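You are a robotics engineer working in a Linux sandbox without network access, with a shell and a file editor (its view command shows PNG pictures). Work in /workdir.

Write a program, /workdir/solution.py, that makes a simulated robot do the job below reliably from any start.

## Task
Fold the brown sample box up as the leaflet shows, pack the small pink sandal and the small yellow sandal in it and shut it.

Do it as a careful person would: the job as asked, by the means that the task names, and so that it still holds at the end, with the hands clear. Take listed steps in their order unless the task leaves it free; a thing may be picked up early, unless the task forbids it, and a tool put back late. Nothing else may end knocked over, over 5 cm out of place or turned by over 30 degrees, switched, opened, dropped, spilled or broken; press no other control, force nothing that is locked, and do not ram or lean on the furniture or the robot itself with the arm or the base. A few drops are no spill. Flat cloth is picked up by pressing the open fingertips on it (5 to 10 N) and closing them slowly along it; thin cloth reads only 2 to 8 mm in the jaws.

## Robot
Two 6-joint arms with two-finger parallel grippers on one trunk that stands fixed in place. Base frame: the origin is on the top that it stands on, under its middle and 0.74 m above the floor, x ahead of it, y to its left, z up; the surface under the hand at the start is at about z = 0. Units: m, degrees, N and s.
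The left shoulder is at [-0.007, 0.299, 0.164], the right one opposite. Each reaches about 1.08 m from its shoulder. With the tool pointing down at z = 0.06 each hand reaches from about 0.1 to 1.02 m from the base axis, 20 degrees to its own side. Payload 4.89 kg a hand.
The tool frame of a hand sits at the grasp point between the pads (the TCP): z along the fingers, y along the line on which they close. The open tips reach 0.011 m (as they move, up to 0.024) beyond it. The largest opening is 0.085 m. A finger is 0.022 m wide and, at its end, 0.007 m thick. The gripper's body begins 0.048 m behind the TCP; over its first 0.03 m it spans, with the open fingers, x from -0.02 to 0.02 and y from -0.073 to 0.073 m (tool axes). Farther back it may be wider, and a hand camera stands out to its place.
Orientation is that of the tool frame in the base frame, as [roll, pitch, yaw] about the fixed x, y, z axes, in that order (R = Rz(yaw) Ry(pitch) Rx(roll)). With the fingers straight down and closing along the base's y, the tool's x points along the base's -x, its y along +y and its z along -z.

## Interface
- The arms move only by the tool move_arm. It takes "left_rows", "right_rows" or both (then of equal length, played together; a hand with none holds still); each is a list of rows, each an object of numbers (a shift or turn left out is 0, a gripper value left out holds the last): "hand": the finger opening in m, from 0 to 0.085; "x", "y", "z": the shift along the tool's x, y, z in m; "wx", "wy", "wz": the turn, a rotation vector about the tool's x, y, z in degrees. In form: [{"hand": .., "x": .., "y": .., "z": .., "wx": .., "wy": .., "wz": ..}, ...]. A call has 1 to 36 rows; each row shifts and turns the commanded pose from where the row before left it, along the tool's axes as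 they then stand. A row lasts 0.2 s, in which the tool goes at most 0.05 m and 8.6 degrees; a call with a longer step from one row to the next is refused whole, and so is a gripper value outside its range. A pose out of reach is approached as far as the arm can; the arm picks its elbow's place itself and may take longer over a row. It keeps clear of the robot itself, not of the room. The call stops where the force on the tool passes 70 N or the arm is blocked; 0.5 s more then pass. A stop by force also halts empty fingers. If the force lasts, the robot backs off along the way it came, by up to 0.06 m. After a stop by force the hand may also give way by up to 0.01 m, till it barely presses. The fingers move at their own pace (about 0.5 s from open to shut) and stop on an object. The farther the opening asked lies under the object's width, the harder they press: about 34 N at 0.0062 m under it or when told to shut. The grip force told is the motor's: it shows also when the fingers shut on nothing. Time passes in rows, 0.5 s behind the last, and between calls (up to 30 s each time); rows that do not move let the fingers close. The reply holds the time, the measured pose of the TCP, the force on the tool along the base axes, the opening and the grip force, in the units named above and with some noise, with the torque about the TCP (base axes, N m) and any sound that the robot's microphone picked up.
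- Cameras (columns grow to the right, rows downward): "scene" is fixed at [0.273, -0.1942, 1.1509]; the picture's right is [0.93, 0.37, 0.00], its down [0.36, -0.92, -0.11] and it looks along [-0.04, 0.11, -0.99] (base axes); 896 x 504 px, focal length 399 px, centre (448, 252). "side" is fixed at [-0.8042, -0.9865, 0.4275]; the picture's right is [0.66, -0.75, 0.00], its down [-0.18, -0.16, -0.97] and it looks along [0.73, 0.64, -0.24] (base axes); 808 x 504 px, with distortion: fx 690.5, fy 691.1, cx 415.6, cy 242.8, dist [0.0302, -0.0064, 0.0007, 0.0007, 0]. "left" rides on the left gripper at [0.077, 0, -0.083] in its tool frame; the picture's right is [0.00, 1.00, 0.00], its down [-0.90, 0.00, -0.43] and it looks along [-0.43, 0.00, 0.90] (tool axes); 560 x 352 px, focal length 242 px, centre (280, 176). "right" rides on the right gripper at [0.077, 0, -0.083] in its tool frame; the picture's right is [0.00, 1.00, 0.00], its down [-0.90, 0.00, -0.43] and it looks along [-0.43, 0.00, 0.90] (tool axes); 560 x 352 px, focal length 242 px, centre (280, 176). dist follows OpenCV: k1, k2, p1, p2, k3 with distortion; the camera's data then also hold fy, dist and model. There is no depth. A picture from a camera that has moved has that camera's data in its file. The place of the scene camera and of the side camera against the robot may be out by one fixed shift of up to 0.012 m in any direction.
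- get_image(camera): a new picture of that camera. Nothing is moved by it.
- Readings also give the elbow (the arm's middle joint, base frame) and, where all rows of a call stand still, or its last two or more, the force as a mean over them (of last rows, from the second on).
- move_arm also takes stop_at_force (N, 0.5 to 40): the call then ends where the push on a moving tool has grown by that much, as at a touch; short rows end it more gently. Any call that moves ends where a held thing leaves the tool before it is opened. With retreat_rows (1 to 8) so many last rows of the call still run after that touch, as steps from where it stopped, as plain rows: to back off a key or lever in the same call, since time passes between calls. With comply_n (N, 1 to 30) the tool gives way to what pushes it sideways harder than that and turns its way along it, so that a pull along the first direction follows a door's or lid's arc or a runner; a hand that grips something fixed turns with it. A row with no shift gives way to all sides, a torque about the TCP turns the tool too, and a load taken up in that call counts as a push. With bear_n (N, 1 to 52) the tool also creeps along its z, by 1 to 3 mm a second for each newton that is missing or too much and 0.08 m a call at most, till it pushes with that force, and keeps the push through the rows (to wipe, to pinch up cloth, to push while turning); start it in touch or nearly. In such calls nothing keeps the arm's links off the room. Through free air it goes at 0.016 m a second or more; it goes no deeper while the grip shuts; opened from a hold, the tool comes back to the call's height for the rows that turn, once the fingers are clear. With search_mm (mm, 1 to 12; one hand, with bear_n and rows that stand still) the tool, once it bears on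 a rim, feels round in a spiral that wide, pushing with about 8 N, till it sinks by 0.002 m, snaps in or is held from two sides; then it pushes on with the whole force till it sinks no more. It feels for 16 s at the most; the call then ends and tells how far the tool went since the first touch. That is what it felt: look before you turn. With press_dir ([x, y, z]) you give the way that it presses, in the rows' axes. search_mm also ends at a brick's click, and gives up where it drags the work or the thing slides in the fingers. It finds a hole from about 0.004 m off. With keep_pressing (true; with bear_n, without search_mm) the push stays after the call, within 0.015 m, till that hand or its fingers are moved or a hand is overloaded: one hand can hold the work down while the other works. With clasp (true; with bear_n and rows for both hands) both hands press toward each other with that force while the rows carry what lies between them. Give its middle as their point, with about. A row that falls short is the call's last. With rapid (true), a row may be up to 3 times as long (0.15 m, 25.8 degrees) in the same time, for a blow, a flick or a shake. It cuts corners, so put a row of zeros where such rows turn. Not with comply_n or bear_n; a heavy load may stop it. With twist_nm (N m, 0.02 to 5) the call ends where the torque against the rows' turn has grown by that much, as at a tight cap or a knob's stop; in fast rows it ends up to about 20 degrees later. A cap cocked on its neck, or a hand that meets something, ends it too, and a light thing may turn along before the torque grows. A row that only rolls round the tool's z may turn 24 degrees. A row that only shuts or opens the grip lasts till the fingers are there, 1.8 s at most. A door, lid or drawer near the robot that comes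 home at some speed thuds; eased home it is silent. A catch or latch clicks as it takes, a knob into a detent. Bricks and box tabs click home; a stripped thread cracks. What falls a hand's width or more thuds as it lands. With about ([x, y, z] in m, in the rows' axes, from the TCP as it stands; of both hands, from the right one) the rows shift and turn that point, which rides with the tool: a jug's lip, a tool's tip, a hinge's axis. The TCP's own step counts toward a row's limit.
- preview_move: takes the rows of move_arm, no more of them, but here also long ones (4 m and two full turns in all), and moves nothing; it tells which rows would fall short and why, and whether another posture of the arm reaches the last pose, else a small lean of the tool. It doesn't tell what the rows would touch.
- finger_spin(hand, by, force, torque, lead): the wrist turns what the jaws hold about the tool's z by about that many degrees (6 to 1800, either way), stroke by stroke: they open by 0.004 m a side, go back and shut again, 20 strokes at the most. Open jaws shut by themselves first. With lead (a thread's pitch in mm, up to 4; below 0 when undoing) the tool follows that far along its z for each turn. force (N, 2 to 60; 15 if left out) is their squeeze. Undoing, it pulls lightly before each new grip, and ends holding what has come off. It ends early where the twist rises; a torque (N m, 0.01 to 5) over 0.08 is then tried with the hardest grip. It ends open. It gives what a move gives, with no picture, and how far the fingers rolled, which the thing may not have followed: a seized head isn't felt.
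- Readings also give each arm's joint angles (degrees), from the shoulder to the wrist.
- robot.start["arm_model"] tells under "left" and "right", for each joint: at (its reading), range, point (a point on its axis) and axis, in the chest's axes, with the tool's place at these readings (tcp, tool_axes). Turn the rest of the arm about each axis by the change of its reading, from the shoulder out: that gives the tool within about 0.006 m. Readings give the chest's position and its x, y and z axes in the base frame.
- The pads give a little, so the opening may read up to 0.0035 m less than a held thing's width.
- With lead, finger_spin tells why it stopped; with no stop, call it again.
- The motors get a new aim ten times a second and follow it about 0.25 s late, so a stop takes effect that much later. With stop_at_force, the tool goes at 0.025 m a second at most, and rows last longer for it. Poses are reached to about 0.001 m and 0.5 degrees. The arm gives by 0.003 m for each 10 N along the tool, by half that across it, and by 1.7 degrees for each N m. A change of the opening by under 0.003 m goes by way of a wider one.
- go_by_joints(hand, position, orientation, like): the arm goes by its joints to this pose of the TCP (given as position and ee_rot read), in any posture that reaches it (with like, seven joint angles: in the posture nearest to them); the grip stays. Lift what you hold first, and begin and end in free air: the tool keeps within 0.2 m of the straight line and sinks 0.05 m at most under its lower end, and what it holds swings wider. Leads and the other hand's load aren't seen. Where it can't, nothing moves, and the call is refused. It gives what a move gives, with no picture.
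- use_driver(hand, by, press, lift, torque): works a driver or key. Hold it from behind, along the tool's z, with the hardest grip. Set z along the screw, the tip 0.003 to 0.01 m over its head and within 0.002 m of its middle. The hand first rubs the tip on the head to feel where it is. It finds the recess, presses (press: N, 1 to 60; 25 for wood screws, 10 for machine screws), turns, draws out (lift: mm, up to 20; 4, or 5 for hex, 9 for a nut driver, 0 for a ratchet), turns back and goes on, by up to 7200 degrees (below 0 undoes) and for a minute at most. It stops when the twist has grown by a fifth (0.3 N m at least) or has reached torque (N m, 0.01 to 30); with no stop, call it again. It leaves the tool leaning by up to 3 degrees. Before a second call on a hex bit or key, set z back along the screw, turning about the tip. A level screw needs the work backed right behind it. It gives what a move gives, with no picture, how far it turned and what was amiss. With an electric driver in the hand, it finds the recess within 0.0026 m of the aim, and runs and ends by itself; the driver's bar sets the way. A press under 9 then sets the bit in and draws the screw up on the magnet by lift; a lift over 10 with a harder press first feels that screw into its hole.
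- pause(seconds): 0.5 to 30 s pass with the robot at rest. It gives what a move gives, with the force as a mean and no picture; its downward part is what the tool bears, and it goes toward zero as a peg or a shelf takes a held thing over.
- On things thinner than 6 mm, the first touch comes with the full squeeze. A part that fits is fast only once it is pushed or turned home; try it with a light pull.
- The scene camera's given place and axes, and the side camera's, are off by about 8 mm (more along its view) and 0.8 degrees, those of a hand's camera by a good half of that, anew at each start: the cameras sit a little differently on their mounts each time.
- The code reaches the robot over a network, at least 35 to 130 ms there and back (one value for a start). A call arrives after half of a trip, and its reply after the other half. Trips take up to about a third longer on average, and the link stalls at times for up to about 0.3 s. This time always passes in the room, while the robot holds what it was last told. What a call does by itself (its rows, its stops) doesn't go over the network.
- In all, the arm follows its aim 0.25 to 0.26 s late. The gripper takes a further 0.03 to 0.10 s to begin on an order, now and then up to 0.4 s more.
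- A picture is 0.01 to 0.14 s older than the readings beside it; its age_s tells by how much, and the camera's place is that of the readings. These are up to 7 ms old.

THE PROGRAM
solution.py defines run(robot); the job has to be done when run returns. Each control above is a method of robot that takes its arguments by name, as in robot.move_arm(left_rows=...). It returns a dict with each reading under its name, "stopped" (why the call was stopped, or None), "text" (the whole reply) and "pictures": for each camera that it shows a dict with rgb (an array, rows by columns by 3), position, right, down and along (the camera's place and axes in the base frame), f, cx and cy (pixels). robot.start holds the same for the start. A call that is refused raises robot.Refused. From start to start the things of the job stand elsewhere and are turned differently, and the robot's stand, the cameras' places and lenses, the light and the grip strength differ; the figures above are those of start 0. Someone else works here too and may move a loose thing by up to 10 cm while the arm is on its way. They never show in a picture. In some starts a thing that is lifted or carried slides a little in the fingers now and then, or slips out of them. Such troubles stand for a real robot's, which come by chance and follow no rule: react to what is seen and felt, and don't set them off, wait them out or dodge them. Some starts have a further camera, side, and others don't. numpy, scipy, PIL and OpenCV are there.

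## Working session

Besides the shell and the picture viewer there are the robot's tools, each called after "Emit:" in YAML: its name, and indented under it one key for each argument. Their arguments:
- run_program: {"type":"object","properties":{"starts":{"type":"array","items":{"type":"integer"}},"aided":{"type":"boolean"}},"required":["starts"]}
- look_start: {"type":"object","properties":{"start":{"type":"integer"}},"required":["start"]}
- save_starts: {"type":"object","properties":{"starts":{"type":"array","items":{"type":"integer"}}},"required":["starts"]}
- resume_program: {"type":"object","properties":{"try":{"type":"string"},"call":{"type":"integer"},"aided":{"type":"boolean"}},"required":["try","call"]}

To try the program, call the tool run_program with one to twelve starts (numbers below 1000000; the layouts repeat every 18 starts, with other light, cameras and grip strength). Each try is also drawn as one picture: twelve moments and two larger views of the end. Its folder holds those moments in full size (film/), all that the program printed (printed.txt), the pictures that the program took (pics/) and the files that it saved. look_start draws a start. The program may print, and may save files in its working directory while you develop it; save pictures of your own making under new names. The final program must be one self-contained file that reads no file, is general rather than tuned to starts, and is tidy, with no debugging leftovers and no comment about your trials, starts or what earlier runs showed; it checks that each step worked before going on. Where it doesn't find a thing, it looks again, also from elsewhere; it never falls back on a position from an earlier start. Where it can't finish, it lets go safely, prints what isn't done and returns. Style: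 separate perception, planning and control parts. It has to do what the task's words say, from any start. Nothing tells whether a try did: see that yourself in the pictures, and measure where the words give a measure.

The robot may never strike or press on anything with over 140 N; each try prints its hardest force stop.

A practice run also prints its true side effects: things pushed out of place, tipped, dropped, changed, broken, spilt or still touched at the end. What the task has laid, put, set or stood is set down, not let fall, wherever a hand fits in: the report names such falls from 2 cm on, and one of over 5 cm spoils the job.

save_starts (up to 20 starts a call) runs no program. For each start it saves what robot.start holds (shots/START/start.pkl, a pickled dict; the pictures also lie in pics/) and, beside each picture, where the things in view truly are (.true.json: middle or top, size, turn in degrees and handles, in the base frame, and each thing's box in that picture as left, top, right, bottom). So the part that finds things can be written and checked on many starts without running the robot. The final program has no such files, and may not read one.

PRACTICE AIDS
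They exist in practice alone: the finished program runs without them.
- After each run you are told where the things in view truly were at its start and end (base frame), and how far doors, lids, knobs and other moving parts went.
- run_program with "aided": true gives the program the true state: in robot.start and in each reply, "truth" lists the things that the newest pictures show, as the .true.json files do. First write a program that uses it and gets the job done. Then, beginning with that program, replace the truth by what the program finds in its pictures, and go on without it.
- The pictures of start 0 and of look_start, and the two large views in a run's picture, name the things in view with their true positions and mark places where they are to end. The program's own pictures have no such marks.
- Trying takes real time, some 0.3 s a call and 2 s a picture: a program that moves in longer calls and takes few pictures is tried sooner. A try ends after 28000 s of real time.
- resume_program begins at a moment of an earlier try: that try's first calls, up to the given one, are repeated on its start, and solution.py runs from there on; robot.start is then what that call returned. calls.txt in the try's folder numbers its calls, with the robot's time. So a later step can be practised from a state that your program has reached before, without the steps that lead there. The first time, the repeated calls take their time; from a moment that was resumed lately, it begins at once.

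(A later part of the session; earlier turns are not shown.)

```bash
cd /workdir && cat src/c_plan.py src/d_view.py
```

```text
# ----------------------------------------------------------------------------------------------
# Planning: the room, the box and free paths
# ----------------------------------------------------------------------------------------------

RESTS = {"left": [(vec(0.3, 0.3, 0.3), pointing_down(180), 0.0)],
         "right": [(vec(0.36, -0.42, 0.3), pointing_down(180), 0.0), (vec(-0.235, -0.625, 0.35), pointing_down(35), 0.0)]}


def panel_edges(box, angles):
    """The two ends of each panel's edges, and which of these edges are raised."""
    corners = [(slab[::2] + slab[1::2]) / 2 @ axes.T + origin for slab, axes, origin in zip(SLABS, *panel_frames(box, angles))]
    ends = np.concatenate([np.stack([ring, np.roll(ring, -1, 0)], 1) for ring in corners])
    return ends, ends[..., 2].mean(1) > 0.011


def sandal_parts(sandal):
    return [(sandal.at(-0.048, 0), sandal.at(0, 0), 0.02), (sandal.at(0.02, 0, 0.003), sandal.at(0.042, 0, 0.003), 0.027)]


class Room:
    """What there is to keep clear of: the things that lie about, the box's raised panels, and what lies beyond the work area."""

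    def __init__(self, things=(), walls=(), floor=0.075):
        self.things, self.walls, self.floor = list(things), list(walls), floor

    def margin(self, postures, walls=False):
        ends, radii = postures.part(FOREARM_LINK)
        x, y, z = np.moveaxis(ends, -1, 0)
        beyond = np.maximum((0.7 * z - np.maximum(x - 0.49, -0.72 - y)) / 1.22, z - 0.27)
        margins = [postures.own_margin(), (beyond.min(-1) - radii).min(-1)]
        if self.things:
            margins.append(capsule_gap((ends, radii), capsules(self.things)))
        if walls and self.walls:
            margins += [capsule_gap(postures.part(1, HAND_LINK), capsules(self.walls)) - 0.025,
                        capsule_gap(postures.part(HAND_LINK), capsules(self.walls))]
        return np.min(margins, 0)

    def scores(self, postures, costs, walls=False):
        """The least margin along each path, less its cost; a jump of the wrist counts as a failure."""
        jumps = (np.abs(np.diff(postures.q, axis=-2)) > 120).any((-1, -2))
        return np.where(jumps, -1.0, np.minimum(self.margin(postures, walls).min(-1), 0.03)) - costs

    def crowding(self, boxes, angles):
        """For each of the box's places, how deep its raised edges and its flat ones get into other things."""
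        ends, up = panel_edges(Place(0, 0, 0), angles)
        ends = np.array([ends @ box.axes.T + box.origin for box in boxes])[:, :, None]
        raised_gaps = capsule_gap((ends[:, up], vec(0.006)), capsules(self.things + POLE + FOOTINGS))
        flat_gaps = capsule_gap((ends[:, ~up], vec(0.0)), capsules(self.things)) if self.things else np.zeros((len(boxes), 0))
        return -raised_gaps.min(1, initial=0.0), -flat_gaps.min(1, initial=0.0)


def free_path(start, goal, margin):
    """Joint angles from start to goal along which margin(q) doesn't get worse than at the ends."""
    least = min(0.0, *margin(np.array([start, goal]))) - 0.002

    def reach(a, b):
        shares = steps(0, 1, 2.5 / max(2.5, np.abs(b - a).max()))
        blocked = margin(a + (b - a) * shares[:, None]) < least
        return np.argmax(blocked) / len(shares) if blocked.any() else 1.0

    if reach(start, goal) == 1.0:
        return [start, goal]
    rng = np.random.default_rng(1)
    low = np.maximum(np.minimum(start, goal) - vec(35, 35, 45, 45, 30, 40), JOINT_RANGE[:, 0])
    high = np.minimum(np.maximum(start, goal) + vec(35, 35, 45, 45, 30, 40), JOINT_RANGE[:, 1])
    low[4], high[4] = max(low[4], 20), min(high[4], 160)
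    weight = vec(1, 1, 1, 0.5, 0.5, 0.2)
    trees = [([start], [-1]), ([goal], [-1])]

    def grow(tree, target):
        near = int(np.argmin(np.abs((np.array(tree[0]) - target) * weight).sum(1)))
        share = reach(tree[0][near], target)
        if share > 0:
            tree[0].append(tree[0][near] + (target - tree[0][near]) * (share if share == 1.0 else 0.8 * share))
            tree[1].append(near)
        return share

    def branch(tree):
        nodes, i = [], len(tree[0]) - 1
        while i >= 0:
            nodes.append(tree[0][i])
            i = tree[1][i]
        return nodes

    for count in range(400):
        first, second = trees[count % 2], trees[1 - count % 2]
        if grow(first, rng.uniform(low, high)) > 0 and grow(second, first[0][-1]) == 1.0:
            path = branch(trees[0])[::-1] + branch(trees[1])[1:]
            for _ in range(40):
                if len(path) < 3:
                    break
                i = int(rng.integers(len(path) - 2))
                j = int(rng.integers(i + 1, len(path) - 1))
                a = path[i] + (path[i + 1] - path[i]) * rng.uniform() ** 2
                b = path[j + 1] + (path[j] - path[j + 1]) * rng.uniform() ** 2
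                if reach(path[i], path[j + 1]) == 1.0:
                    path = path[:i + 1] + path[j + 1:]
                elif reach(a, b) == 1.0:
                    path = path[:i + 1] + [a, b] + path[j + 1:]
            return path
    return None


def plan_travel(room, hand, start, goal, other, load=0.0):
    """Tool poses that lead through free air from start to goal, or None; load tells how far a held thing stands out."""
    opening, other = max(start[2], goal[2]), Postures.along(OTHER[hand], [other])
    ends = Postures.along(hand, [(*end[:2], opening) for end in (start, goal)])
    lowest = min(room.floor + load / 2, ends.lowest(HAND_LINK).min())

    def margin(q):
        postures = Postures(hand, q, opening)
        margins = [room.margin(postures, True), postures.margin_to(other), postures.lowest(HAND_LINK) - lowest]
        if load:
            held = np.repeat(postures.positions[:, None, None], 2, 2)
            margins.append(capsule_gap((held, vec(load)), capsules(POLE + FOOTINGS + room.walls)))
        return np.min(margins, 0)

    if not ends.reached.all() or ends.margin_to(other)[0, 1] < -0.006:
        return None
    corners = free_path(*ends.q[0], margin)
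    if corners is None:
        return None
    path, last = [], start
    joints = np.array([a + (b - a) * share for a, b in zip(corners, corners[1:])
                       for share in steps(0, 1, 1 / max(1.0, np.abs(b - a).max()))])
    dense = [(position, axes, goal[2]) for position, axes in zip(*forward_kinematics(hand, joints)[:2])]
    for here, ahead in zip(dense, dense[1:]):
        if np.linalg.norm(ahead[0] - last[0]) > 0.047 or np.trace(last[1].T @ ahead[1]) < 1 + 2 * cosd(8.2):
            path.append(here)
            last = here
    return path + [goal]


def free_rests(room, hand):
    return [pose for pose in RESTS[hand] if room.margin(Postures.along(hand, [pose]), True).min() > 0]


def plan_legs(room, aims, goals, load=0.0):
    """The travels (hand, path) that bring both hands to their goals; one may first have to make way."""
    orders = [[(hand, goals[hand]), (OTHER[hand], goals[OTHER[hand]])] for hand in HANDS[::-1]]
    orders += [[(hand, rest), (OTHER[hand], goals[OTHER[hand]]), (hand, goals[hand])]
               for hand in HANDS for rest in free_rests(room, hand)]
    for order in orders:
        now, legs = dict(aims), []
        for hand, goal in order:
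            if not alike(now[hand], goal):
                legs.append((hand, plan_travel(room, hand, now[hand], goal, now[OTHER[hand]], load)))
                now[hand] = goal
                if legs[-1][1] is None:
                    break
        else:
            return legs
    return None


def alike(first, second):
    return np.linalg.norm(first[0] - second[0]) < 0.012 and np.trace(first[1].T @ second[1]) > 1 + 2 * cosd(5)


def tip_pose(tip, axes, opening=0.0):
    """The tool pose that has the middle between the fingertips at tip."""
    return tip - tip_reach(opening) * axes[:, 2], axes, opening


def opened(pose, opening):
    return pose[0], pose[1], opening


def backed(pose, distance):
    return pose[0] - distance * pose[1][:, 2], pose[1], pose[2]


def raised(pose, height):
    return pose[0] + height * UP, pose[1], pose[2]


LEANING = [(lean, pointing_down(yaw, lean, toward)) for lean in (0, 17, 34)
           for toward in (range(0, 360, 45) if lean else (0,)) for yaw in range(0, 360, 45)]
TIPS, HOVER = vec(0.011, 0.007, 0), 0.08
HOPELESS, FAIR, AMPLE = -0.005, 0.0, 0.016


def touching(spot, normal, axes):
    """The pose in which the closed fingertips touch a surface at the spot."""
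    return tip_pose(spot + axes @ (TIPS * np.clip(20 * normal @ axes, -1, 1)), axes)


def pins(spots, cost=0.0):
    """The ways (cost, pose) to press the fingertips down on one of the spots."""
    return [(cost + lean * 1e-4, touching(spot, UP, axes)) for spot in spots for lean, axes in LEANING]


def usable_holds(room, hand, holds):
    """Those of the holds that the hand can take: their numbers, postures (on the card and over it) and scores."""
    costs, poses = zip(*holds)
    postures = Postures.along(hand, *[(pose, backed(pose, HOVER), raised(pose, 0.012)) for pose in poses])
    scores = np.minimum(room.scores(postures[:, :1], vec(*costs)), room.scores(postures[:, 1:], vec(*costs), True))
    kept = np.flatnonzero(scores > HOPELESS)
    return kept, postures[kept, 0], postures[kept, 1], scores[kept]


def plan_pair(room, options, hands=HANDS, shunned=()):
    """The best of the options (cost, path, holds, detail): one hand follows the path while the other takes a hold.

    Returns its score, and the working hand with the numbers of the option and of the hold."""
    options, best, usable = list(options), (HOPELESS, None), {}
    postures = {hand: Postures.along(hand, *[option[1] for option in options]) for hand in hands}
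    ranked = sorted(((own - 0.01 * ((hand, i) in shunned), hand, i) for hand in hands
                     for i, own in enumerate(room.scores(postures[hand], vec(*[option[0] for option in options])))), reverse=True)
    for own, hand, i in ranked:
        if own <= best[0] or best[0] >= AMPLE:
            break
        holds = options[i][2]
        if (hand, id(holds)) not in usable:
            usable[hand, id(holds)] = usable_holds(room, OTHER[hand], holds)
        numbers, pressing, hovering, margins = usable[hand, id(holds)]
        if len(numbers):
            margins = np.min([margins, pressing.margin_to(postures[hand][i]), hovering.margin_to(postures[hand][i, :1])], 0)
            if margins.max() > best[0]:
                best = (min(own, margins.max()), (hand, i, numbers[np.argmax(margins)]))
    return best


def plan_alone(room, options, stands, walls=False):
    """The best of the options (cost, path) for one hand; stands tells, for each hand that may work, where the other may stand.

    Returns its score, and the working hand with the option's number and the other hand's pose."""
    options, best = list(options), (HOPELESS, None)
    for hand, others in stands.items():
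        postures = Postures.along(hand, *[path for _, path in options])
        costs = vec(*[cost for cost, _ in options])
        own = room.scores(postures, costs, walls)
        kept = np.flatnonzero(own > best[0])
        for rank, other in enumerate(others if len(kept) else ()):
            apart = postures[kept].margin_to(Postures.along(OTHER[hand], [other])).min(-1)
            margins = np.minimum(own[kept], apart + 0.01 - costs[kept]) - 0.003 * rank - (apart < 0)
            if margins.max() > best[0]:
                best = (margins.max(), (hand, kept[np.argmax(margins)], other))
    return best


# ----------------------------------------------------------------------------------------------
# Planning: looks and moves of the whole box
# ----------------------------------------------------------------------------------------------

HAND_CAMERA, SIGHT = vec(0.077, 0, -0.083), unit(vec(-0.22, 0, 0.97))
SIDE_PLACE, FRONT_PLACE, FLAP_PLACE = Place(0.2, -0.135, 28), Place(0.16, -0.13, -4), Place(0.16, -0.19, 45)
WING_PLACE, LID_PLACE = Place(0.155, -0.195, 65), Place(0.19, -0.13, 37)
WORK_PLACES = (SIDE_PLACE, FRONT_PLACE, FLAP_PLACE, WING_PLACE, LID_PLACE)


def viewpoints(target, distance, yaw):
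    """Tool poses from which the hand's camera sees the target above the fingers, with the camera side near that yaw."""
    for aside in (0, 45, -45, 90, -90, 135, -135, 180):
        for lean, toward in ((0, 0), *((20, toward) for toward in range(0, 360, 45))):
            axes = pointing_down(yaw + aside, lean, toward)
            yield abs(aside) * 1e-4 + lean * 2e-4, [(target - axes @ (distance * SIGHT + HAND_CAMERA), axes, 0.0)]


def places_round(place, reach, turns):
    """Places round the given one, the nearest first."""
    shifts = [(x, y, swing) for x in np.linspace(-reach, reach, 9) for y in np.linspace(-reach, reach, 9) for swing in turns]
    shifts.sort(key=lambda shift: math.hypot(shift[0], shift[1], 0.003 * shift[2]))
    return [Place(place.origin[0] + x, place.origin[1] + y, place.angle + swing) for x, y, swing in shifts]


def plan_route(room, box, goal, angles):
    """The box's places on its way to the goal, bent aside where that keeps it off other things."""
    swing, shift = wrap(goal.angle - box.angle), goal.origin - box.origin
    shares, routes = steps(0, 1, 1 / max(1, abs(swing) / 7, np.linalg.norm(shift) / 0.02)), []
    for bend in grid_over((-0.05, -0.05), (5, 5), 0.025).reshape(-1, 3):
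        route = [Place(*(box.origin + share * shift + sind(180 * share) * bend)[:2], box.angle + share * swing) for share in shares]
        high, low = room.crowding(route, angles)
        routes.append((np.mean(20 * high + low) + 0.3 * np.linalg.norm(bend), route))
    return min(routes, key=lambda costed: costed[0])[1]


def drag_paths(box, goal):
    """Closed fingertips slide the flat blank."""
    for u, v in ((0, 0), (0.04, 0), (0, 0.04), (0.04, 0.04)):
        for yaw in range(0, 360, 45):
            start, end = (tip_pose(place.at(u, v, CARD), pointing_down(yaw)) for place in (box, goal))
            yield math.hypot(u, v) * 0.2, [raised(start, HOVER), start, end]


def carry_paths(box, route, sides):
    """The box is slid along the route by a side wall."""
    for side in sides:
        for along in (0.0, 0.03, -0.03):
            for camera in (1, -1):
                crease = side_crease(box, side)
                held = crease.grasp(90, along, camera, 0.0)
                start = (held[0] + 0.016 * crease.out, held[1], 0.07)
                yield abs(along) * 0.05, [backed(start, 0.06), start, (*held[:2], 0.035), held] + [
                    side_crease(stage, side).grasp(90, along, camera, 0.0) for stage in route]
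```

```bash
cd /workdir && cat src/e_fold.py src/f_pack.py
```

```text
# ----------------------------------------------------------------------------------------------
# Planning: the folds
# ----------------------------------------------------------------------------------------------

SIDE_FOLD, EAR_FOLD, WING_FOLD, FLAP_FOLD = 174, 165, 178, 120
EAR_GRIP, GUIDE_V, FLAP_REST, TUCK_GAP = (0.053, 0.034), 0.0745, 62, 23.5
FINGER, LEDGE, RAKE = 0.0065, (0.0145, 0.009), -4


class Crease:
    """A crease that lies on the table, with the panel that hangs on it."""

    def __init__(self, middle, out, reach):
        self.middle, self.out, self.reach = middle + CARD / 2 * UP, out, reach
        self.along = cross(UP, out)

    def ray(self, angle):
        return cosd(angle) * self.out + sind(angle) * UP

    def point(self, angle, radius, along=0.0):
        return self.middle + along * self.along + radius * self.ray(angle)

    def grasp(self, angle, along, camera, opening, radius=0.05):
        return self.point(angle, radius, along), frame(-self.ray(angle), camera * self.along), opening


def side_crease(box, side):
    return Crease(box.at(side * HALF_U, 0), side * box.u, WALL + 0.0005)


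def behind(angle):
    """Where upright closed fingertips stand from the spot that they touch on a panel at that angle."""
    share = np.interp(angle, (115, 150), (1, 0))
    return FINGER + share * (LEDGE[0] - FINGER), -share * LEDGE[1]


class Stroke:
    """Closed fingertips on a flat panel: they push on its edge while it rises, then on its back."""

    def __init__(self, crease, along, yaw, lean):
        self.crease, self.along, self.lean = crease, along, lean
        self.axes = pointing_down(azimuth(crease.out) + yaw)
        self.start = self.at(crease.reach + FINGER + 0.009, 0.006, RAKE)

    def at(self, out, up, lean=0.0, along=None):
        """The fingertips that far out from the crease and over the table."""
        crease = self.crease
        tip = crease.point(0, out, self.along if along is None else along) + (up - CARD / 2) * UP
        return tip_pose(tip, turn(crease.along, lean) @ self.axes)

    def prise(self, radius, depth):
        """The arc on which friction takes the edge along."""
        return [self.at(radius * cosd(angle) + FINGER, radius * sind(angle) - depth, RAKE)
                for angle in (3, 7, 13, 20, 28, 36, 44, 52, 60, 68)]

    def pose(self, angle):
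        reach = self.crease.reach
        if angle <= 90:
            return self.at(reach * cosd(angle) + LEDGE[0] - 0.002, max(0.002, reach * sind(angle) - 0.019))
        out, up = behind(angle)
        return self.at((reach - 0.008) * cosd(angle) + out - 0.002, (reach - 0.008) * sind(angle) + up,
                       self.lean * np.interp(angle, (90, 135), (0, 1)),
                       np.interp(angle, (90, 150), (self.along, np.clip(self.along, -0.055, 0.055))))

    def arc(self, first, last, size):
        return [self.pose(angle) for angle in steps(first, last, size)]


def strokes(crease, places, last):
    """The ways to fold a flat panel over; places tells, for each place along its edge, the ways to pin the card."""
    for along, holds in places.items():
        for lean in (0, 25):
            for yaw in (90, -90):
                stroke = Stroke(crease, along, yaw, lean)
                yield lean * 2e-4, [raised(stroke.start, 0.085), stroke.start] + stroke.arc(45, last, 45), holds, stroke


def side_strokes(box, side, last):
    crease = side_crease(box, side)
    return strokes(crease, {along: pins([crease.point(0, -depth, along) + CARD / 2 * UP for depth in (0.12, 0.15, 0.18)])
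                            for along in (0.0, -0.04, 0.04, -0.07, 0.07)}, last)


def wing_strokes(box, side, last):
    holds = pins([box.at(-side * u, v, CARD) for u in (0.02, 0.06) for v in (-0.175, -0.23, -0.28)])
    holds += pins([box.at(-side * u, -0.12, CARD) for u in (-0.02, 0.02)], 0.004)
    return strokes(Crease(box.at(side * WING_U, -0.2425), side * box.u, WING), dict.fromkeys((0.0, 0.025, -0.025), holds), last)


def flap_strokes(box, last):
    holds = pins([box.at(u, v, CARD) for u in (0.0, 0.05, -0.05) for v in (-0.165, -0.195)])
    return strokes(Crease(box.at(0, FLAP_V), -box.v, FLAP), dict.fromkeys((0.0, 0.03, -0.03, 0.055, -0.055), holds), last)


def ear_twists(box, side, end, first):
    """An ear is grasped from above and turned round its upright crease."""
    corner, out = box.at(side * HALF_U, end * EAR_V, EAR_GRIP[1]), side * box.u
    holds = pins([box.at(u, v, CARD) for u, v in ((0, 0.18), (0.08, 0.19), (-0.08, 0.19), (-side * 0.04, -end * 0.03),
                                                  (0, -0.18), (0.08, -0.22), (0.12, -0.25), (0.07, -0.335))])
    for lean in (0, 15, -15):
        for camera in (1, -1):
            path = []
            for angle in (first, *steps(first, EAR_FOLD, 20)):
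                ray = cosd(angle) * end * box.v - sind(angle) * out
                axes = frame(-cosd(lean) * UP - sind(lean) * ray, camera * ray)
                path.append(tip_pose(corner + (EAR_GRIP[0] - 0.01 * sind(lean)) * ray, axes))
            yield abs(lean) * 2e-4, [backed(opened(path[0], 0.035), 0.06), *path[::2], path[-1]], holds, path


def front_rolls(box):
    """The inner wall is raised and pushed on till the front wall stands; then the jaws roll it in."""
    crease = Crease(box.at(0, INNER_V - 0.002), box.v, WALL)
    holds = pins([box.at(u, v, CARD) for u in (0.0, 0.035, -0.035) for v in (-0.03, -0.05)])
    for along in (0.02, 0.03):
        stroke, rise, roll = Stroke(crease, along, 90, 0), [], []
        for front, hook, radius in ((0, 100, 0.036), (20, 92, 0.034), (45, 85, 0.033), (70, 80, 0.033), (88, 80, 0.035), (90, 86, 0.04)):
            fold = Crease(box.at(0, HALF_V), box.v, 0).point(front, INNER_V - 0.002 - HALF_V, along)
            tip = fold + radius * crease.ray(front + hook) + CARD / 2 * crease.ray(front + hook - 90)
            out, up = behind(front + hook)
            rise.append(tip_pose(tip + out * box.v + up * UP, stroke.axes))
        for inner, outer, z in ((0.052, 0.08, 0.068), (0.052, 0.115, 0.068), (0.052, 0.115, 0.054), (0.052, 0.09, 0.05),
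                                (0.056, 0.088, 0.04), (0.063, 0.088, 0.03), (0.072, 0.088, 0.025)):
            roll.append(tip_pose(box.at(-along, (inner + outer) / 2, z), stroke.axes, outer - inner))
        path = [raised(stroke.start, 0.085), stroke.start, rise[2], rise[-1], roll[2], roll[-1]]
        yield along - 0.02, path, holds, (stroke, rise, roll)


def rim_presses(box, side):
    """Closed fingertips on the rolled front wall's top, toward that side."""
    for u in (0.05, 0.065, 0.08):
        for lean in (0, 15, 30):
            for yaw in (0, 90, 180, 270):
                axes = pointing_down(box.angle + yaw, side * lean, box.angle)
                heel = (0.011 if yaw % 180 == 0 else FINGER) * sind(lean)
                pose = tip_pose(box.at(side * u, EAR_V - 0.003, RIM + heel), axes)
                yield lean * 1e-4 + u * 0.03, [raised(pose, 0.03), pose]


def lid_point(box, swing, along, far):
    """A point of the lid, far from its crease, when it has swung that much; the back wall goes first."""
    crease = Crease(box.at(0, -HALF_V), -box.v, 0)
    hinge = crease.point(min(90, 0.97 * swing), -LID_V - HALF_V, along)
    return hinge + far * crease.ray(swing), crease


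def lid_sweep(box, first, last):
    """The room that the lid, its wings and its flap pass through, as capsules."""
    lines = []
    for swing in (first, *steps(first, last, 12)):
        corner, crease = lid_point(box, swing, 0, LID)
        middle, front = (lid_point(box, swing, 0, far)[0] for far in (0.06, 0.136))
        inward = WING * crease.ray(swing + 90)
        lines += [(point - half * box.u, point + half * box.u) for point, half in
                  ((corner, 0.09), (corner + FLAP * crease.ray(swing + FLAP_REST), 0.078), (middle, 0.09))]
        lines += [(middle + inward + side * WING_U * box.u, front + inward + side * WING_U * box.u) for side in (1, -1)]
    return [(*line, 0.004) for line in lines]


def lid_lifts(box, ajar):
    """The lid is taken by a wing and stood up with the back wall, so that both stay ajar."""
    holds = pins([box.at(u, v, CARD) for u in (0.0, 0.05, -0.05) for v in (0.0, 0.035)])
    for side in (1, -1):
        for first, last in ((55, 140), (55, 125), (70, 135), (90, 135)):
            for camera in (1, -1):
                path = []
                for swing in np.linspace(ajar, 90, 13):
                    point, crease = lid_point(box, swing, side * WING_U, 0.1)
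                    lean = first + (last - first) * swing / 90
                    path.append((point + 0.033 * crease.ray(swing + 90), frame(-crease.ray(lean), camera * crease.ray(lean + 90)), 0.0))
                yield (90 - last + first) * 1e-4 + (camera < 0) * 0.004, [backed(opened(path[0], 0.04), 0.06), *path[::4]], holds, path


def straddle(box, along, axes, gap):
    """Open jaws with one fingertip behind the back wall and the other on the lid, which gapes that much."""
    forward = axes[:, 1] * np.sign(axes[:, 1] @ box.v)
    reach = 0.085 * forward @ box.v
    front = box.at(along, reach - HALF_V - CARD / 2, RIM + (reach - CARD / 2) * sind(gap) / cosd(gap))
    return tip_pose(front - 0.0425 * forward, axes, 0.085)


def lid_pushes(box):
    """The fingers get behind the lid that is ajar and push it over, till they straddle its crease."""
    holds = pins([box.at(u, EAR_V, RIM) for u in (0.095, -0.095)])
    for along in (0.0, 0.025, -0.025, 0.05, -0.05):
        for first in (0, 15):
            for last in (35, 30):
                for camera in (1, -1):
                    path = []
                    for swing in (18, *steps(18, 135, 6.5)):
                        back = np.interp(swing, (40, 120), (first, last))
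                        axes = turn(box.u, back) @ frame(-UP, camera * box.u)
                        corner, crease = lid_point(box, swing, along, LID)
                        if swing < 90 - back:
                            path.append(touching(corner + 0.03 * axes[:, 2] - 0.008 * box.v, crease.ray(-back), axes))
                        else:
                            spot = corner - np.interp(swing, (105, 135), (0.03, 0.05)) * crease.ray(swing)
                            path.append(touching(spot + 0.004 * crease.ray(swing - 90), crease.ray(swing - 90), axes))
                    path.insert(0, (path[0][0] - 0.025 * box.v, *path[0][1:]))
                    forward = turn(box.u, last) @ box.v
                    for opening in (0.02, 0.04, 0.06, 0.085):
                        position, _, before = path[-1]
                        path.append(tip_pose(position + tip_reach(before) * axes[:, 2] - (opening - before) / 2 * forward, axes, opening))
                    tuck = straddle(box, along, axes, TUCK_GAP)
                    path += [(tuck[0] - 0.008 * box.v + 0.012 * UP, *tuck[1:]), (tuck[0] - 0.005 * box.v, *tuck[1:]), tuck]
                    yield ((35 - last) * 8e-4 + abs(along) * 0.05, [backed(path[0], 0.1), *path[::4], straddle(box, along, axes, 0)],
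                           holds, (path, along))


def flap_shoves(box, along):
    """The fingers' narrow side pushes the flap's edge in over the front wall."""
    for aside in (0, 15, -15):
        for camera in (1, -1):
            start, middle, end = (
                tip_pose(box.at(along, v + TIPS[0], RIM + 0.004 + TIPS[1] * abs(sind(aside))),
                         turn(box.v, aside) @ turn(box.u, -forward) @ frame(-UP, camera * box.v))
                for v, forward in ((0.125, 0), (0.092, 0), (GUIDE_V, 10)))
            yield abs(aside) * 1e-4 + (camera < 0) * 0.1, [raised(start, 0.05), start, middle, end]

# ----------------------------------------------------------------------------------------------
# Planning: the sandals
# ----------------------------------------------------------------------------------------------

BALL, SANDAL_REACH = 0.022, 0.09
GRIPS = [(flip, lean, tilt) for flip in (0, 180) for lean in (0, 17, -17, 34, -34, 50, -50) for tilt in (0, 9, -9, 18, -18)]


def sandal_grasp(sandal, grip, opening, ground=0.0):
    """The jaws across the straps, their tips just over the ground; the wrist leans along the sandal and tilts across it."""
    flip, lean, tilt = grip
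    axes = turn(sandal.v, lean) @ turn(sandal.u, tilt) @ pointing_down(sandal.angle + flip)
    height = ground + 0.003 + 0.011 * abs(sind(lean)) + 0.033 * abs(sind(tilt))
    return sandal.at(BALL, 0, height) - tip_reach(0.052) * axes[:, 2], axes, opening


def grip_cost(grip):
    return abs(grip[1]) * 2e-4 + abs(grip[2]) * 7e-4


def sandal_path(sandal, grip, opening, ground=0.0):
    grasp = sandal_grasp(sandal, grip, opening, ground)
    return [raised(grasp, 0.125), grasp]


def plan_transfer(room, sandal, goals, grips, stands):
    """The best way to take a sandal to one of the goals (cost, place, ground): score, and hand, grip, goal and the other hand's pose."""
    best = (HOPELESS - 0.03, None)
    for hand, others in stands.items():
        postures = Postures.along(hand, *[sandal_path(sandal, grip, 0.072) for grip in grips])
        margins = room.scores(postures, 0.0, True)
        ranked = sorted(((min(margin, 0.008) - grip_cost(grip), i) for i, (margin, grip) in enumerate(zip(margins, grips))
                         if margin > HOPELESS), reverse=True)
        for own, i in ranked[:8]:
            if own > best[0]:
                clear = [other for other in others if postures[i].margin_to(Postures.along(OTHER[hand], [other])).min() > 0]
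                score, choice = plan_alone(room, [(cost, sandal_path(place, grips[i], 0.06, ground)) for cost, place, ground in goals],
                                           {hand: clear}, True)
                if choice and own + min(0.0, score - 0.008) > best[0]:
                    best = (own + min(0.0, score - 0.008), (hand, grips[i], goals[choice[1]], choice[2]))
    return best


def room_beside(sandal, boxes):
    """The gap between a sandal and the blank, over the box's places."""
    points = np.array([sandal.at(u, v) for u, v in SOLE[::2]])
    return min(off_blank(box, points).min() for box in boxes)


def parking_goals(room, boxes):
    """Free places that are out of the box's way and that an upright hand reaches."""
    places = [Place(x, y, angle) for x in np.arange(0.045, 0.4, 0.015) for y in np.arange(0.0, 0.28, 0.015) for angle in range(0, 360, 30)]
    ends = np.array([capsules(sandal_parts(place))[0] for place in places])
    gaps = capsule_gap((ends, vec(0.022, 0.034)), capsules(room.things + POLE + FOOTINGS))
    spare = [(min(gap, room_beside(place, boxes) - 0.02, 0.02), place) for gap, place in zip(gaps, places) if gap > 0]
    spare = [(gap, place) for gap, place in spare if gap > 0]
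    if not spare:
        return []
    reach = np.max([room.scores(Postures.along("left", *[sandal_path(place, (flip, 0, 0), 0.072) for _, place in spare]), 0.0)
                    for flip in (0, 180)], 0)
    goals = [(0.004 - 0.2 * gap + 0.3 * np.clip(0.008 - margin, 0, 0.015), place, 0.0) for (gap, place), margin in zip(spare, reach)]
    return [min(alike_goals, key=lambda goal: goal[0]) for angle in range(0, 360, 30) for half in (True, False)
            if (alike_goals := [goal for goal in goals if goal[1].angle == wrap(angle) and (goal[1].origin[0] < 0.16) == half])]


def packing_goals(box, others):
    """The places side by side in the box that no other sandal takes."""
    goals = [(0.0, Place(*box.at(u, -0.002)[:2], box.angle + swing), CARD) for u in (-0.033, 0.033) for swing in (90, -90)]
    return [goal for goal in goals if not any(goal[1].near(other, 0.05, 181) for other in others)]


def lies_in(box, sandal):
    u, v, _ = box.local(np.array([sandal.at(u, v) for u, v in SOLE])).T
    return (np.abs(u) < HALF_U).all() and (np.abs(v + 0.002) < HALF_V - 0.002).all()
```

```bash
cd /workdir && cat src/i_ctrl.py src/z_dev.py
```

```text
# ----------------------------------------------------------------------------------------------
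# Control: the arms
# ----------------------------------------------------------------------------------------------

class Arms:
    """Moves the hands along tool poses (position, axes, opening) and keeps track of their aims."""

    def __init__(self, robot):
        self.robot, self.reading = robot, robot.start
        self.aim = {hand: (*self.pose(hand), min(0.085, max(0.0, self.width(hand)))) for hand in HANDS}

    def pose(self, hand):
        return (vec(*self.reading[hand + "_position"]),
                Rotation.from_euler("xyz", self.reading[hand + "_ee_rot"], degrees=True).as_matrix())

    def force(self, hand):
        return vec(*self.reading[hand + "_contact_force"])

    def width(self, hand):
        return self.reading[hand + "_gripper_width"]

    def astray(self, hand, way):
        slack = 0.006 + 0.0005 * np.linalg.norm(self.force(hand)) + 0.02 * way
        return np.linalg.norm(self.pose(hand)[0] - self.aim[hand][0]) > slack

    @staticmethod
    def between(start, path, step, swing):
        """The path cut into rows."""
        rows = []
        for pose in path:
            twist = Rotation.from_matrix(start[1].T @ pose[1]).as_rotvec()
            count = max(1, math.ceil(np.linalg.norm(pose[0] - start[0]) / step - 1e-9),
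                        math.ceil(math.degrees(np.linalg.norm(twist)) / swing - 1e-9))
            rows += [(start[0] + (pose[0] - start[0]) * i / count,
                      start[1] @ Rotation.from_rotvec(twist * i / count).as_matrix(), pose[2])
                     for i in range(1, count + 1)]
            start = pose
        return rows

    def send(self, hand, poses, **options):
        rows, (position, axes, opening) = [], self.aim[hand]
        for pose in poses:
            change = (*(axes.T @ (pose[0] - position)), *Rotation.from_matrix(axes.T @ pose[1]).as_rotvec(degrees=True))
            rows.append(dict(zip(("x", "y", "z", "wx", "wy", "wz"), map(float, change))))
            if abs(pose[2] - opening) > 1e-6:
                rows[-1]["hand"] = float(pose[2])
            position, axes, opening = pose
        self.reading = self.robot.move_arm(**{hand + "_rows": rows}, **options)
        way = np.linalg.norm(poses[-1][0] - self.aim[hand][0])
        self.aim[hand] = poses[-1]
        stopped, done = self.reading["stopped"], len(poses)
        if stopped:
            self.aim[OTHER[hand]] = (*self.pose(OTHER[hand]), self.aim[OTHER[hand]][2])
            row = re.search(r"row (\d+)", stopped)
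            done = min(done, int(row.group(1))) if row else done
        if stopped or self.astray(hand, way):
            self.aim[hand] = (*self.pose(hand), poses[done - 1][2])
            stopped = stopped or "fell short"
        return stopped, done

    def move(self, hand, *path, step=0.04, swing=7.5, settle=0, **options):
        """Follows the path; returns why it ended early, or None. A card's edge that leaves the pads is no stop."""
        rows, hold = self.between(self.aim[hand], path, step, swing), self.aim[OTHER[hand]]
        rows += [rows[-1]] * settle
        for _ in range(len(rows) // 36 + 12):
            stopped, done = self.send(hand, rows[:36], **options)
            if stopped and "held thing" not in stopped:
                return stopped
            if stopped:
                self.send(OTHER[hand], [hold])
            rows = self.between(self.aim[hand], rows[done - 1:], step, swing) if stopped else rows[done:]
            if not rows:
                return None
        return "stopped again and again"

    def must(self, hand, *path, **options):
        stopped = self.move(hand, *path, **options)
        if stopped:
            raise Failed(f"the {hand} hand was stopped ({stopped})")

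    def push(self, hand, direction, force, shifts):
        """Pushes that way with a steady force while the hand makes the shifts; returns why it was stopped, or None."""
        position, axes, opening = self.aim[hand]
        self.send(hand, [(position + shift, axes, opening) for shift in shifts],
                  bear_n=force, press_dir=[float(part) for part in direction @ axes])
        self.aim[hand] = (*self.pose(hand), opening)
        return self.reading["stopped"]

    def settle(self, hand, pose):
        """Goes to a pose in free air and takes the place it reads there as its aim."""
        self.must(hand, pose, settle=2)
        self.aim[hand] = (*self.pose(hand), pose[2])

    def grip(self, hand, opening, settle=2):
        self.move(hand, (*self.aim[hand][:2], opening), settle=settle)
        return self.width(hand)

    def reach(self, room, goals, load=0.0):
        """Brings the hands through free air to their goals."""
        legs = plan_legs(room, self.aim, {**self.aim, **goals}, load)
        if legs is None:
            raise Failed("no free path for the hands")
        for hand, path in legs:
            self.must(hand, *path, step=0.048, swing=8.3, settle=1)
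            self.aim[hand] = (*self.pose(hand), path[-1][2])

    def stands(self, room, hands=HANDS):
        """For each of the hands, where the other one may stand meanwhile."""
        return {hand: [self.aim[OTHER[hand]], *free_rests(room, OTHER[hand])] for hand in hands}

    def bear_down(self, hand, pose, force):
        depth = force / 4500
        for _ in range(4):
            self.must(hand, raised(pose, -depth), step=0.005)
            if self.force(hand)[2] > force - 4:
                return
            depth += (force - self.force(hand)[2]) / 2800
        raise Failed("the card isn't felt under the fingertips")

    def pin(self, hand, pose, force):
        self.must(hand, backed(raised(pose, 0.004), 0.04), raised(pose, 0.004))
        self.bear_down(hand, pose, force)

    def unpin(self, hand, pose):
        self.must(hand, raised(pose, 0.002), raised(pose, 0.012), backed(raised(pose, 0.012), HOVER - 0.012))

    def let_go(self):
        """Lets go of the card and takes the hands up."""
        for hand in sorted(HANDS, key=lambda hand: -self.pose(hand)[0][2]):
            low = self.aim[hand] = (*self.pose(hand), self.aim[hand][2])
            if low[0][2] > 0.13 and self.width(hand) < low[2] + 0.0015:
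                continue
            rise = [raised(low, 0.01), raised(low, max(0.03, 0.15 - low[0][2]))]
            if self.width(hand) < 0.0012:
                self.move(hand, *rise)
                continue
            for opening in (np.clip(self.width(hand) + 0.008, 0.055, 0.085), 0.085):
                self.move(hand, (*low[:2], self.aim[hand][2]), step=0.02)
                self.grip(hand, opening, 3)
                self.move(hand, *[opened(pose, opening) for pose in rise], step=0.02)
                if opening == 0.085 or self.grip(hand, 0.0, 3) < 0.0012:
                    break



import time, pickle, json, sys, base64, traceback
np.set_printoptions(suppress=True,linewidth=200)
_AIM=open('aims.txt','w'); _LOG=open('log.txt','w')
def log(*a): _print(*a,file=_LOG,flush=True)
_print=print
def print(*a): log('PRINT',*a); _print(*a)
SHORT={'front':'fw','top':'wt','inner':'iw','back':'bw','lid':'lid','flap':'lf'}
for _s,_n in ((1,'l'),(-1,'r')): SHORT.update({('side',_s):_n+'s',('wing',_s):_n+'lw',('ear',_s,1):_n+'fe',('ear',_s,-1):_n+'be'})
class Spy:
    def __init__(s,robot):
        s.job=None; s.r=robot; s.start=robot.start; s.n=0; s.T={}; s.take(robot.start); s.Refused=robot.Refused; s.t=0; s.last=''
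    def mark(s):
        j=s.job; d={k:v for k,v in vars(j).items() if k not in('robot','arms') and not callable(v)}
        P=lambda p:p and (*map(float,p.origin[:2]),float(p.angle))
        d['box']=P(j.box); d['sandals']={c:P(p) for c,p in j.sandals.items()}; d['aim']=j.arms.aim
        _print(json.dumps([s.n,base64.b64encode(pickle.dumps(d)).decode()]),file=_AIM,flush=True)
    def take(s,rep):
        if 'truth' in rep: s.T.update({t['name'].replace('brown sample box','').strip() or 'box':t for t in rep['truth']})
        s.t=rep.get('time',getattr(s,'t',0))
    def __getattr__(s,k):
        def f(**kw):
            rep=getattr(s.r,k)(**kw)
            if k!='preview_move': s.n+=1
            s.take(rep)
            if k=='move_arm':
                who=[fr for fr in traceback.extract_stack() if fr.name not in('f','send','move','must','grip','settle','push','bear_down')][-1]
                nt=[l[:170] for l in rep['text'].split('\n') if l and not re.match(r'(time|left_|right_|chest|left joints|right joints)',l) and 'stops so far' not in l]
                h=[h for h in HANDS if h+'_rows' in kw][0]; B=s.job.box or Place(0,0,0); A=angles(s); old=set(s.last.split()); s.last=A; x=s.T.get('box')
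                log(' #%d'%s.n,who.name,h[0],len(kw[h+'_rows']),(B.local(np.array(rep[h+'_position']))*1000).round().astype(int),'F',(np.array(rep[h+'_contact_force'])@B.axes).round().astype(int),'w%.1f'%(rep[h+'_gripper_width']*1000),
                    x and (B.local(np.array(x['centre']))[:2]*1000).round().astype(int),x and round(wrap(x['yaw']+180-B.angle)),x and x['tilt'] or '',' '.join(a for a in A.split() if a not in old),*nt)
            return rep
        return f
def true_angles(spy): return {(''.join(w[0] for w in k.split()) if ' ' in k else k):v['now'] for k,v in spy.T.items() if 'now' in v}
def angles(spy): return ' '.join('%s=%.0f'%(k,v) for k,v in sorted(true_angles(spy).items()) if abs(v)>0.7)
def true_box(spy):
    T=spy.T; b=T['box']; az=b['yaw']+180; B=Place(*b['centre'][:2],az); d=[]
    for k,t in T.items():
        if k in('lid flap','inner wall','lid') and 'pivot' in t and t['pivot'][2]<0.006:
            l=B.local(np.array(t['pivot'])); d.append((l[1],l[0]))
    if d:
        d=np.array(d); az-=math.degrees((d[:,0]*d[:,1]).sum()/(d[:,0]**2).sum())
    return Place(*b['centre'][:2],az)
def true_sandal(spy,c):
    t=spy.T.get('small %s sandal'%c); return t and Place(*t['centre'][:2],t['yaw'])
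fmt=lambda p:p and '(%.0f,%.0f,%.1f)'%(*p.origin[:2]*1000,p.angle)
dif=lambda a,b:a and b and '[%.1f %.1f %.1f]'%(*b.local(a.origin)[:2]*1000,wrap(a.angle-b.angle))
def begin(robot):
    spy=Spy(robot); job=spy.job=Job(spy); G=globals()
    if RESUME:
        spy.n=RESUME[0]; d=pickle.loads(base64.b64decode(RESUME[1])); job.arms.aim=d.pop('aim'); vars(job).update(d)
        job.box=job.box and Place(*job.box); job.sandals={c:Place(*p) for c,p in job.sandals.items()}
    def wrapf(name,after):
        old=G[name]
        def new(*a,**k):
            t=time.time(); r=old(*a,**k); after(r,time.time()-t,*a); return r
        G[name]=new
    def seen(f,t,*a):
        A=true_angles(spy)
        log('FIT #%d t%.0f'%(spy.n,spy.t),fmt(f.box),'box' in spy.T and dif(f.box,true_box(spy)),f.agreed,f.denied,(f.spread[:3]*(1000,1000,1)).round(1),'' if f.sound else 'UNSOUND',
            ' '.join('%s=%.0f/%.0f'%(SHORT[c],v,A.get(SHORT[c],999)) for c,v in f.angles.items() if abs(v)>2 or abs(A.get(SHORT[c],0))>2).replace('/999',''),'%.1fs'%t)
    wrapf('track_box',seen)
    wrapf('plan_pair',lambda r,t,*a:log('pair',round(r[0],3),r[1] and (r[1][0],int(r[1][1]),int(r[1][2])),'%.1fs'%t))
    wrapf('plan_transfer',lambda r,t,*a:log('transfer',round(r[0],3),r[1] and (r[1][:2],fmt(r[1][2][1])),'%.1fs'%t))
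    wrapf('plan_legs',lambda r,t,*a:(t>2 or r is None) and log('legs',r and [h for h,p in r],'%.1fs'%t))
    def ss(r,t,views,c,low,high):
        T=true_sandal(spy,c)
        if high[0]-low[0]<0.2 or (r and T and not r.near(T,0.012,10)): log('sandal',c,fmt(r),dif(r,T),T and (spy.T['small %s sandal'%c]['centre'][2],spy.T['small %s sandal'%c]['tilt']))
    wrapf('search_sandal',ss)
    old=job.persist
    def persist(what,done,action,*a):
        def act():
            log('STEP',what,'#%d t%.0f'%(spy.n,spy.t),time.strftime('%X'),fmt(job.box),'box' in spy.T and dif(job.box,true_box(spy))); spy.mark(); action()
        old(what,done,act,*a)
    job.persist=persist
    return spy,job
def run(robot):
    spy,job=begin(robot)
    try: main(spy,job)
    except Exception as e: log('EXC',repr(e)[:300],[(f.name,f.lineno) for f in traceback.extract_tb(e.__traceback__)])
    spy.mark(); log('END #%d t%.0f'%(spy.n,spy.t),time.strftime('%X'),angles(spy))
```

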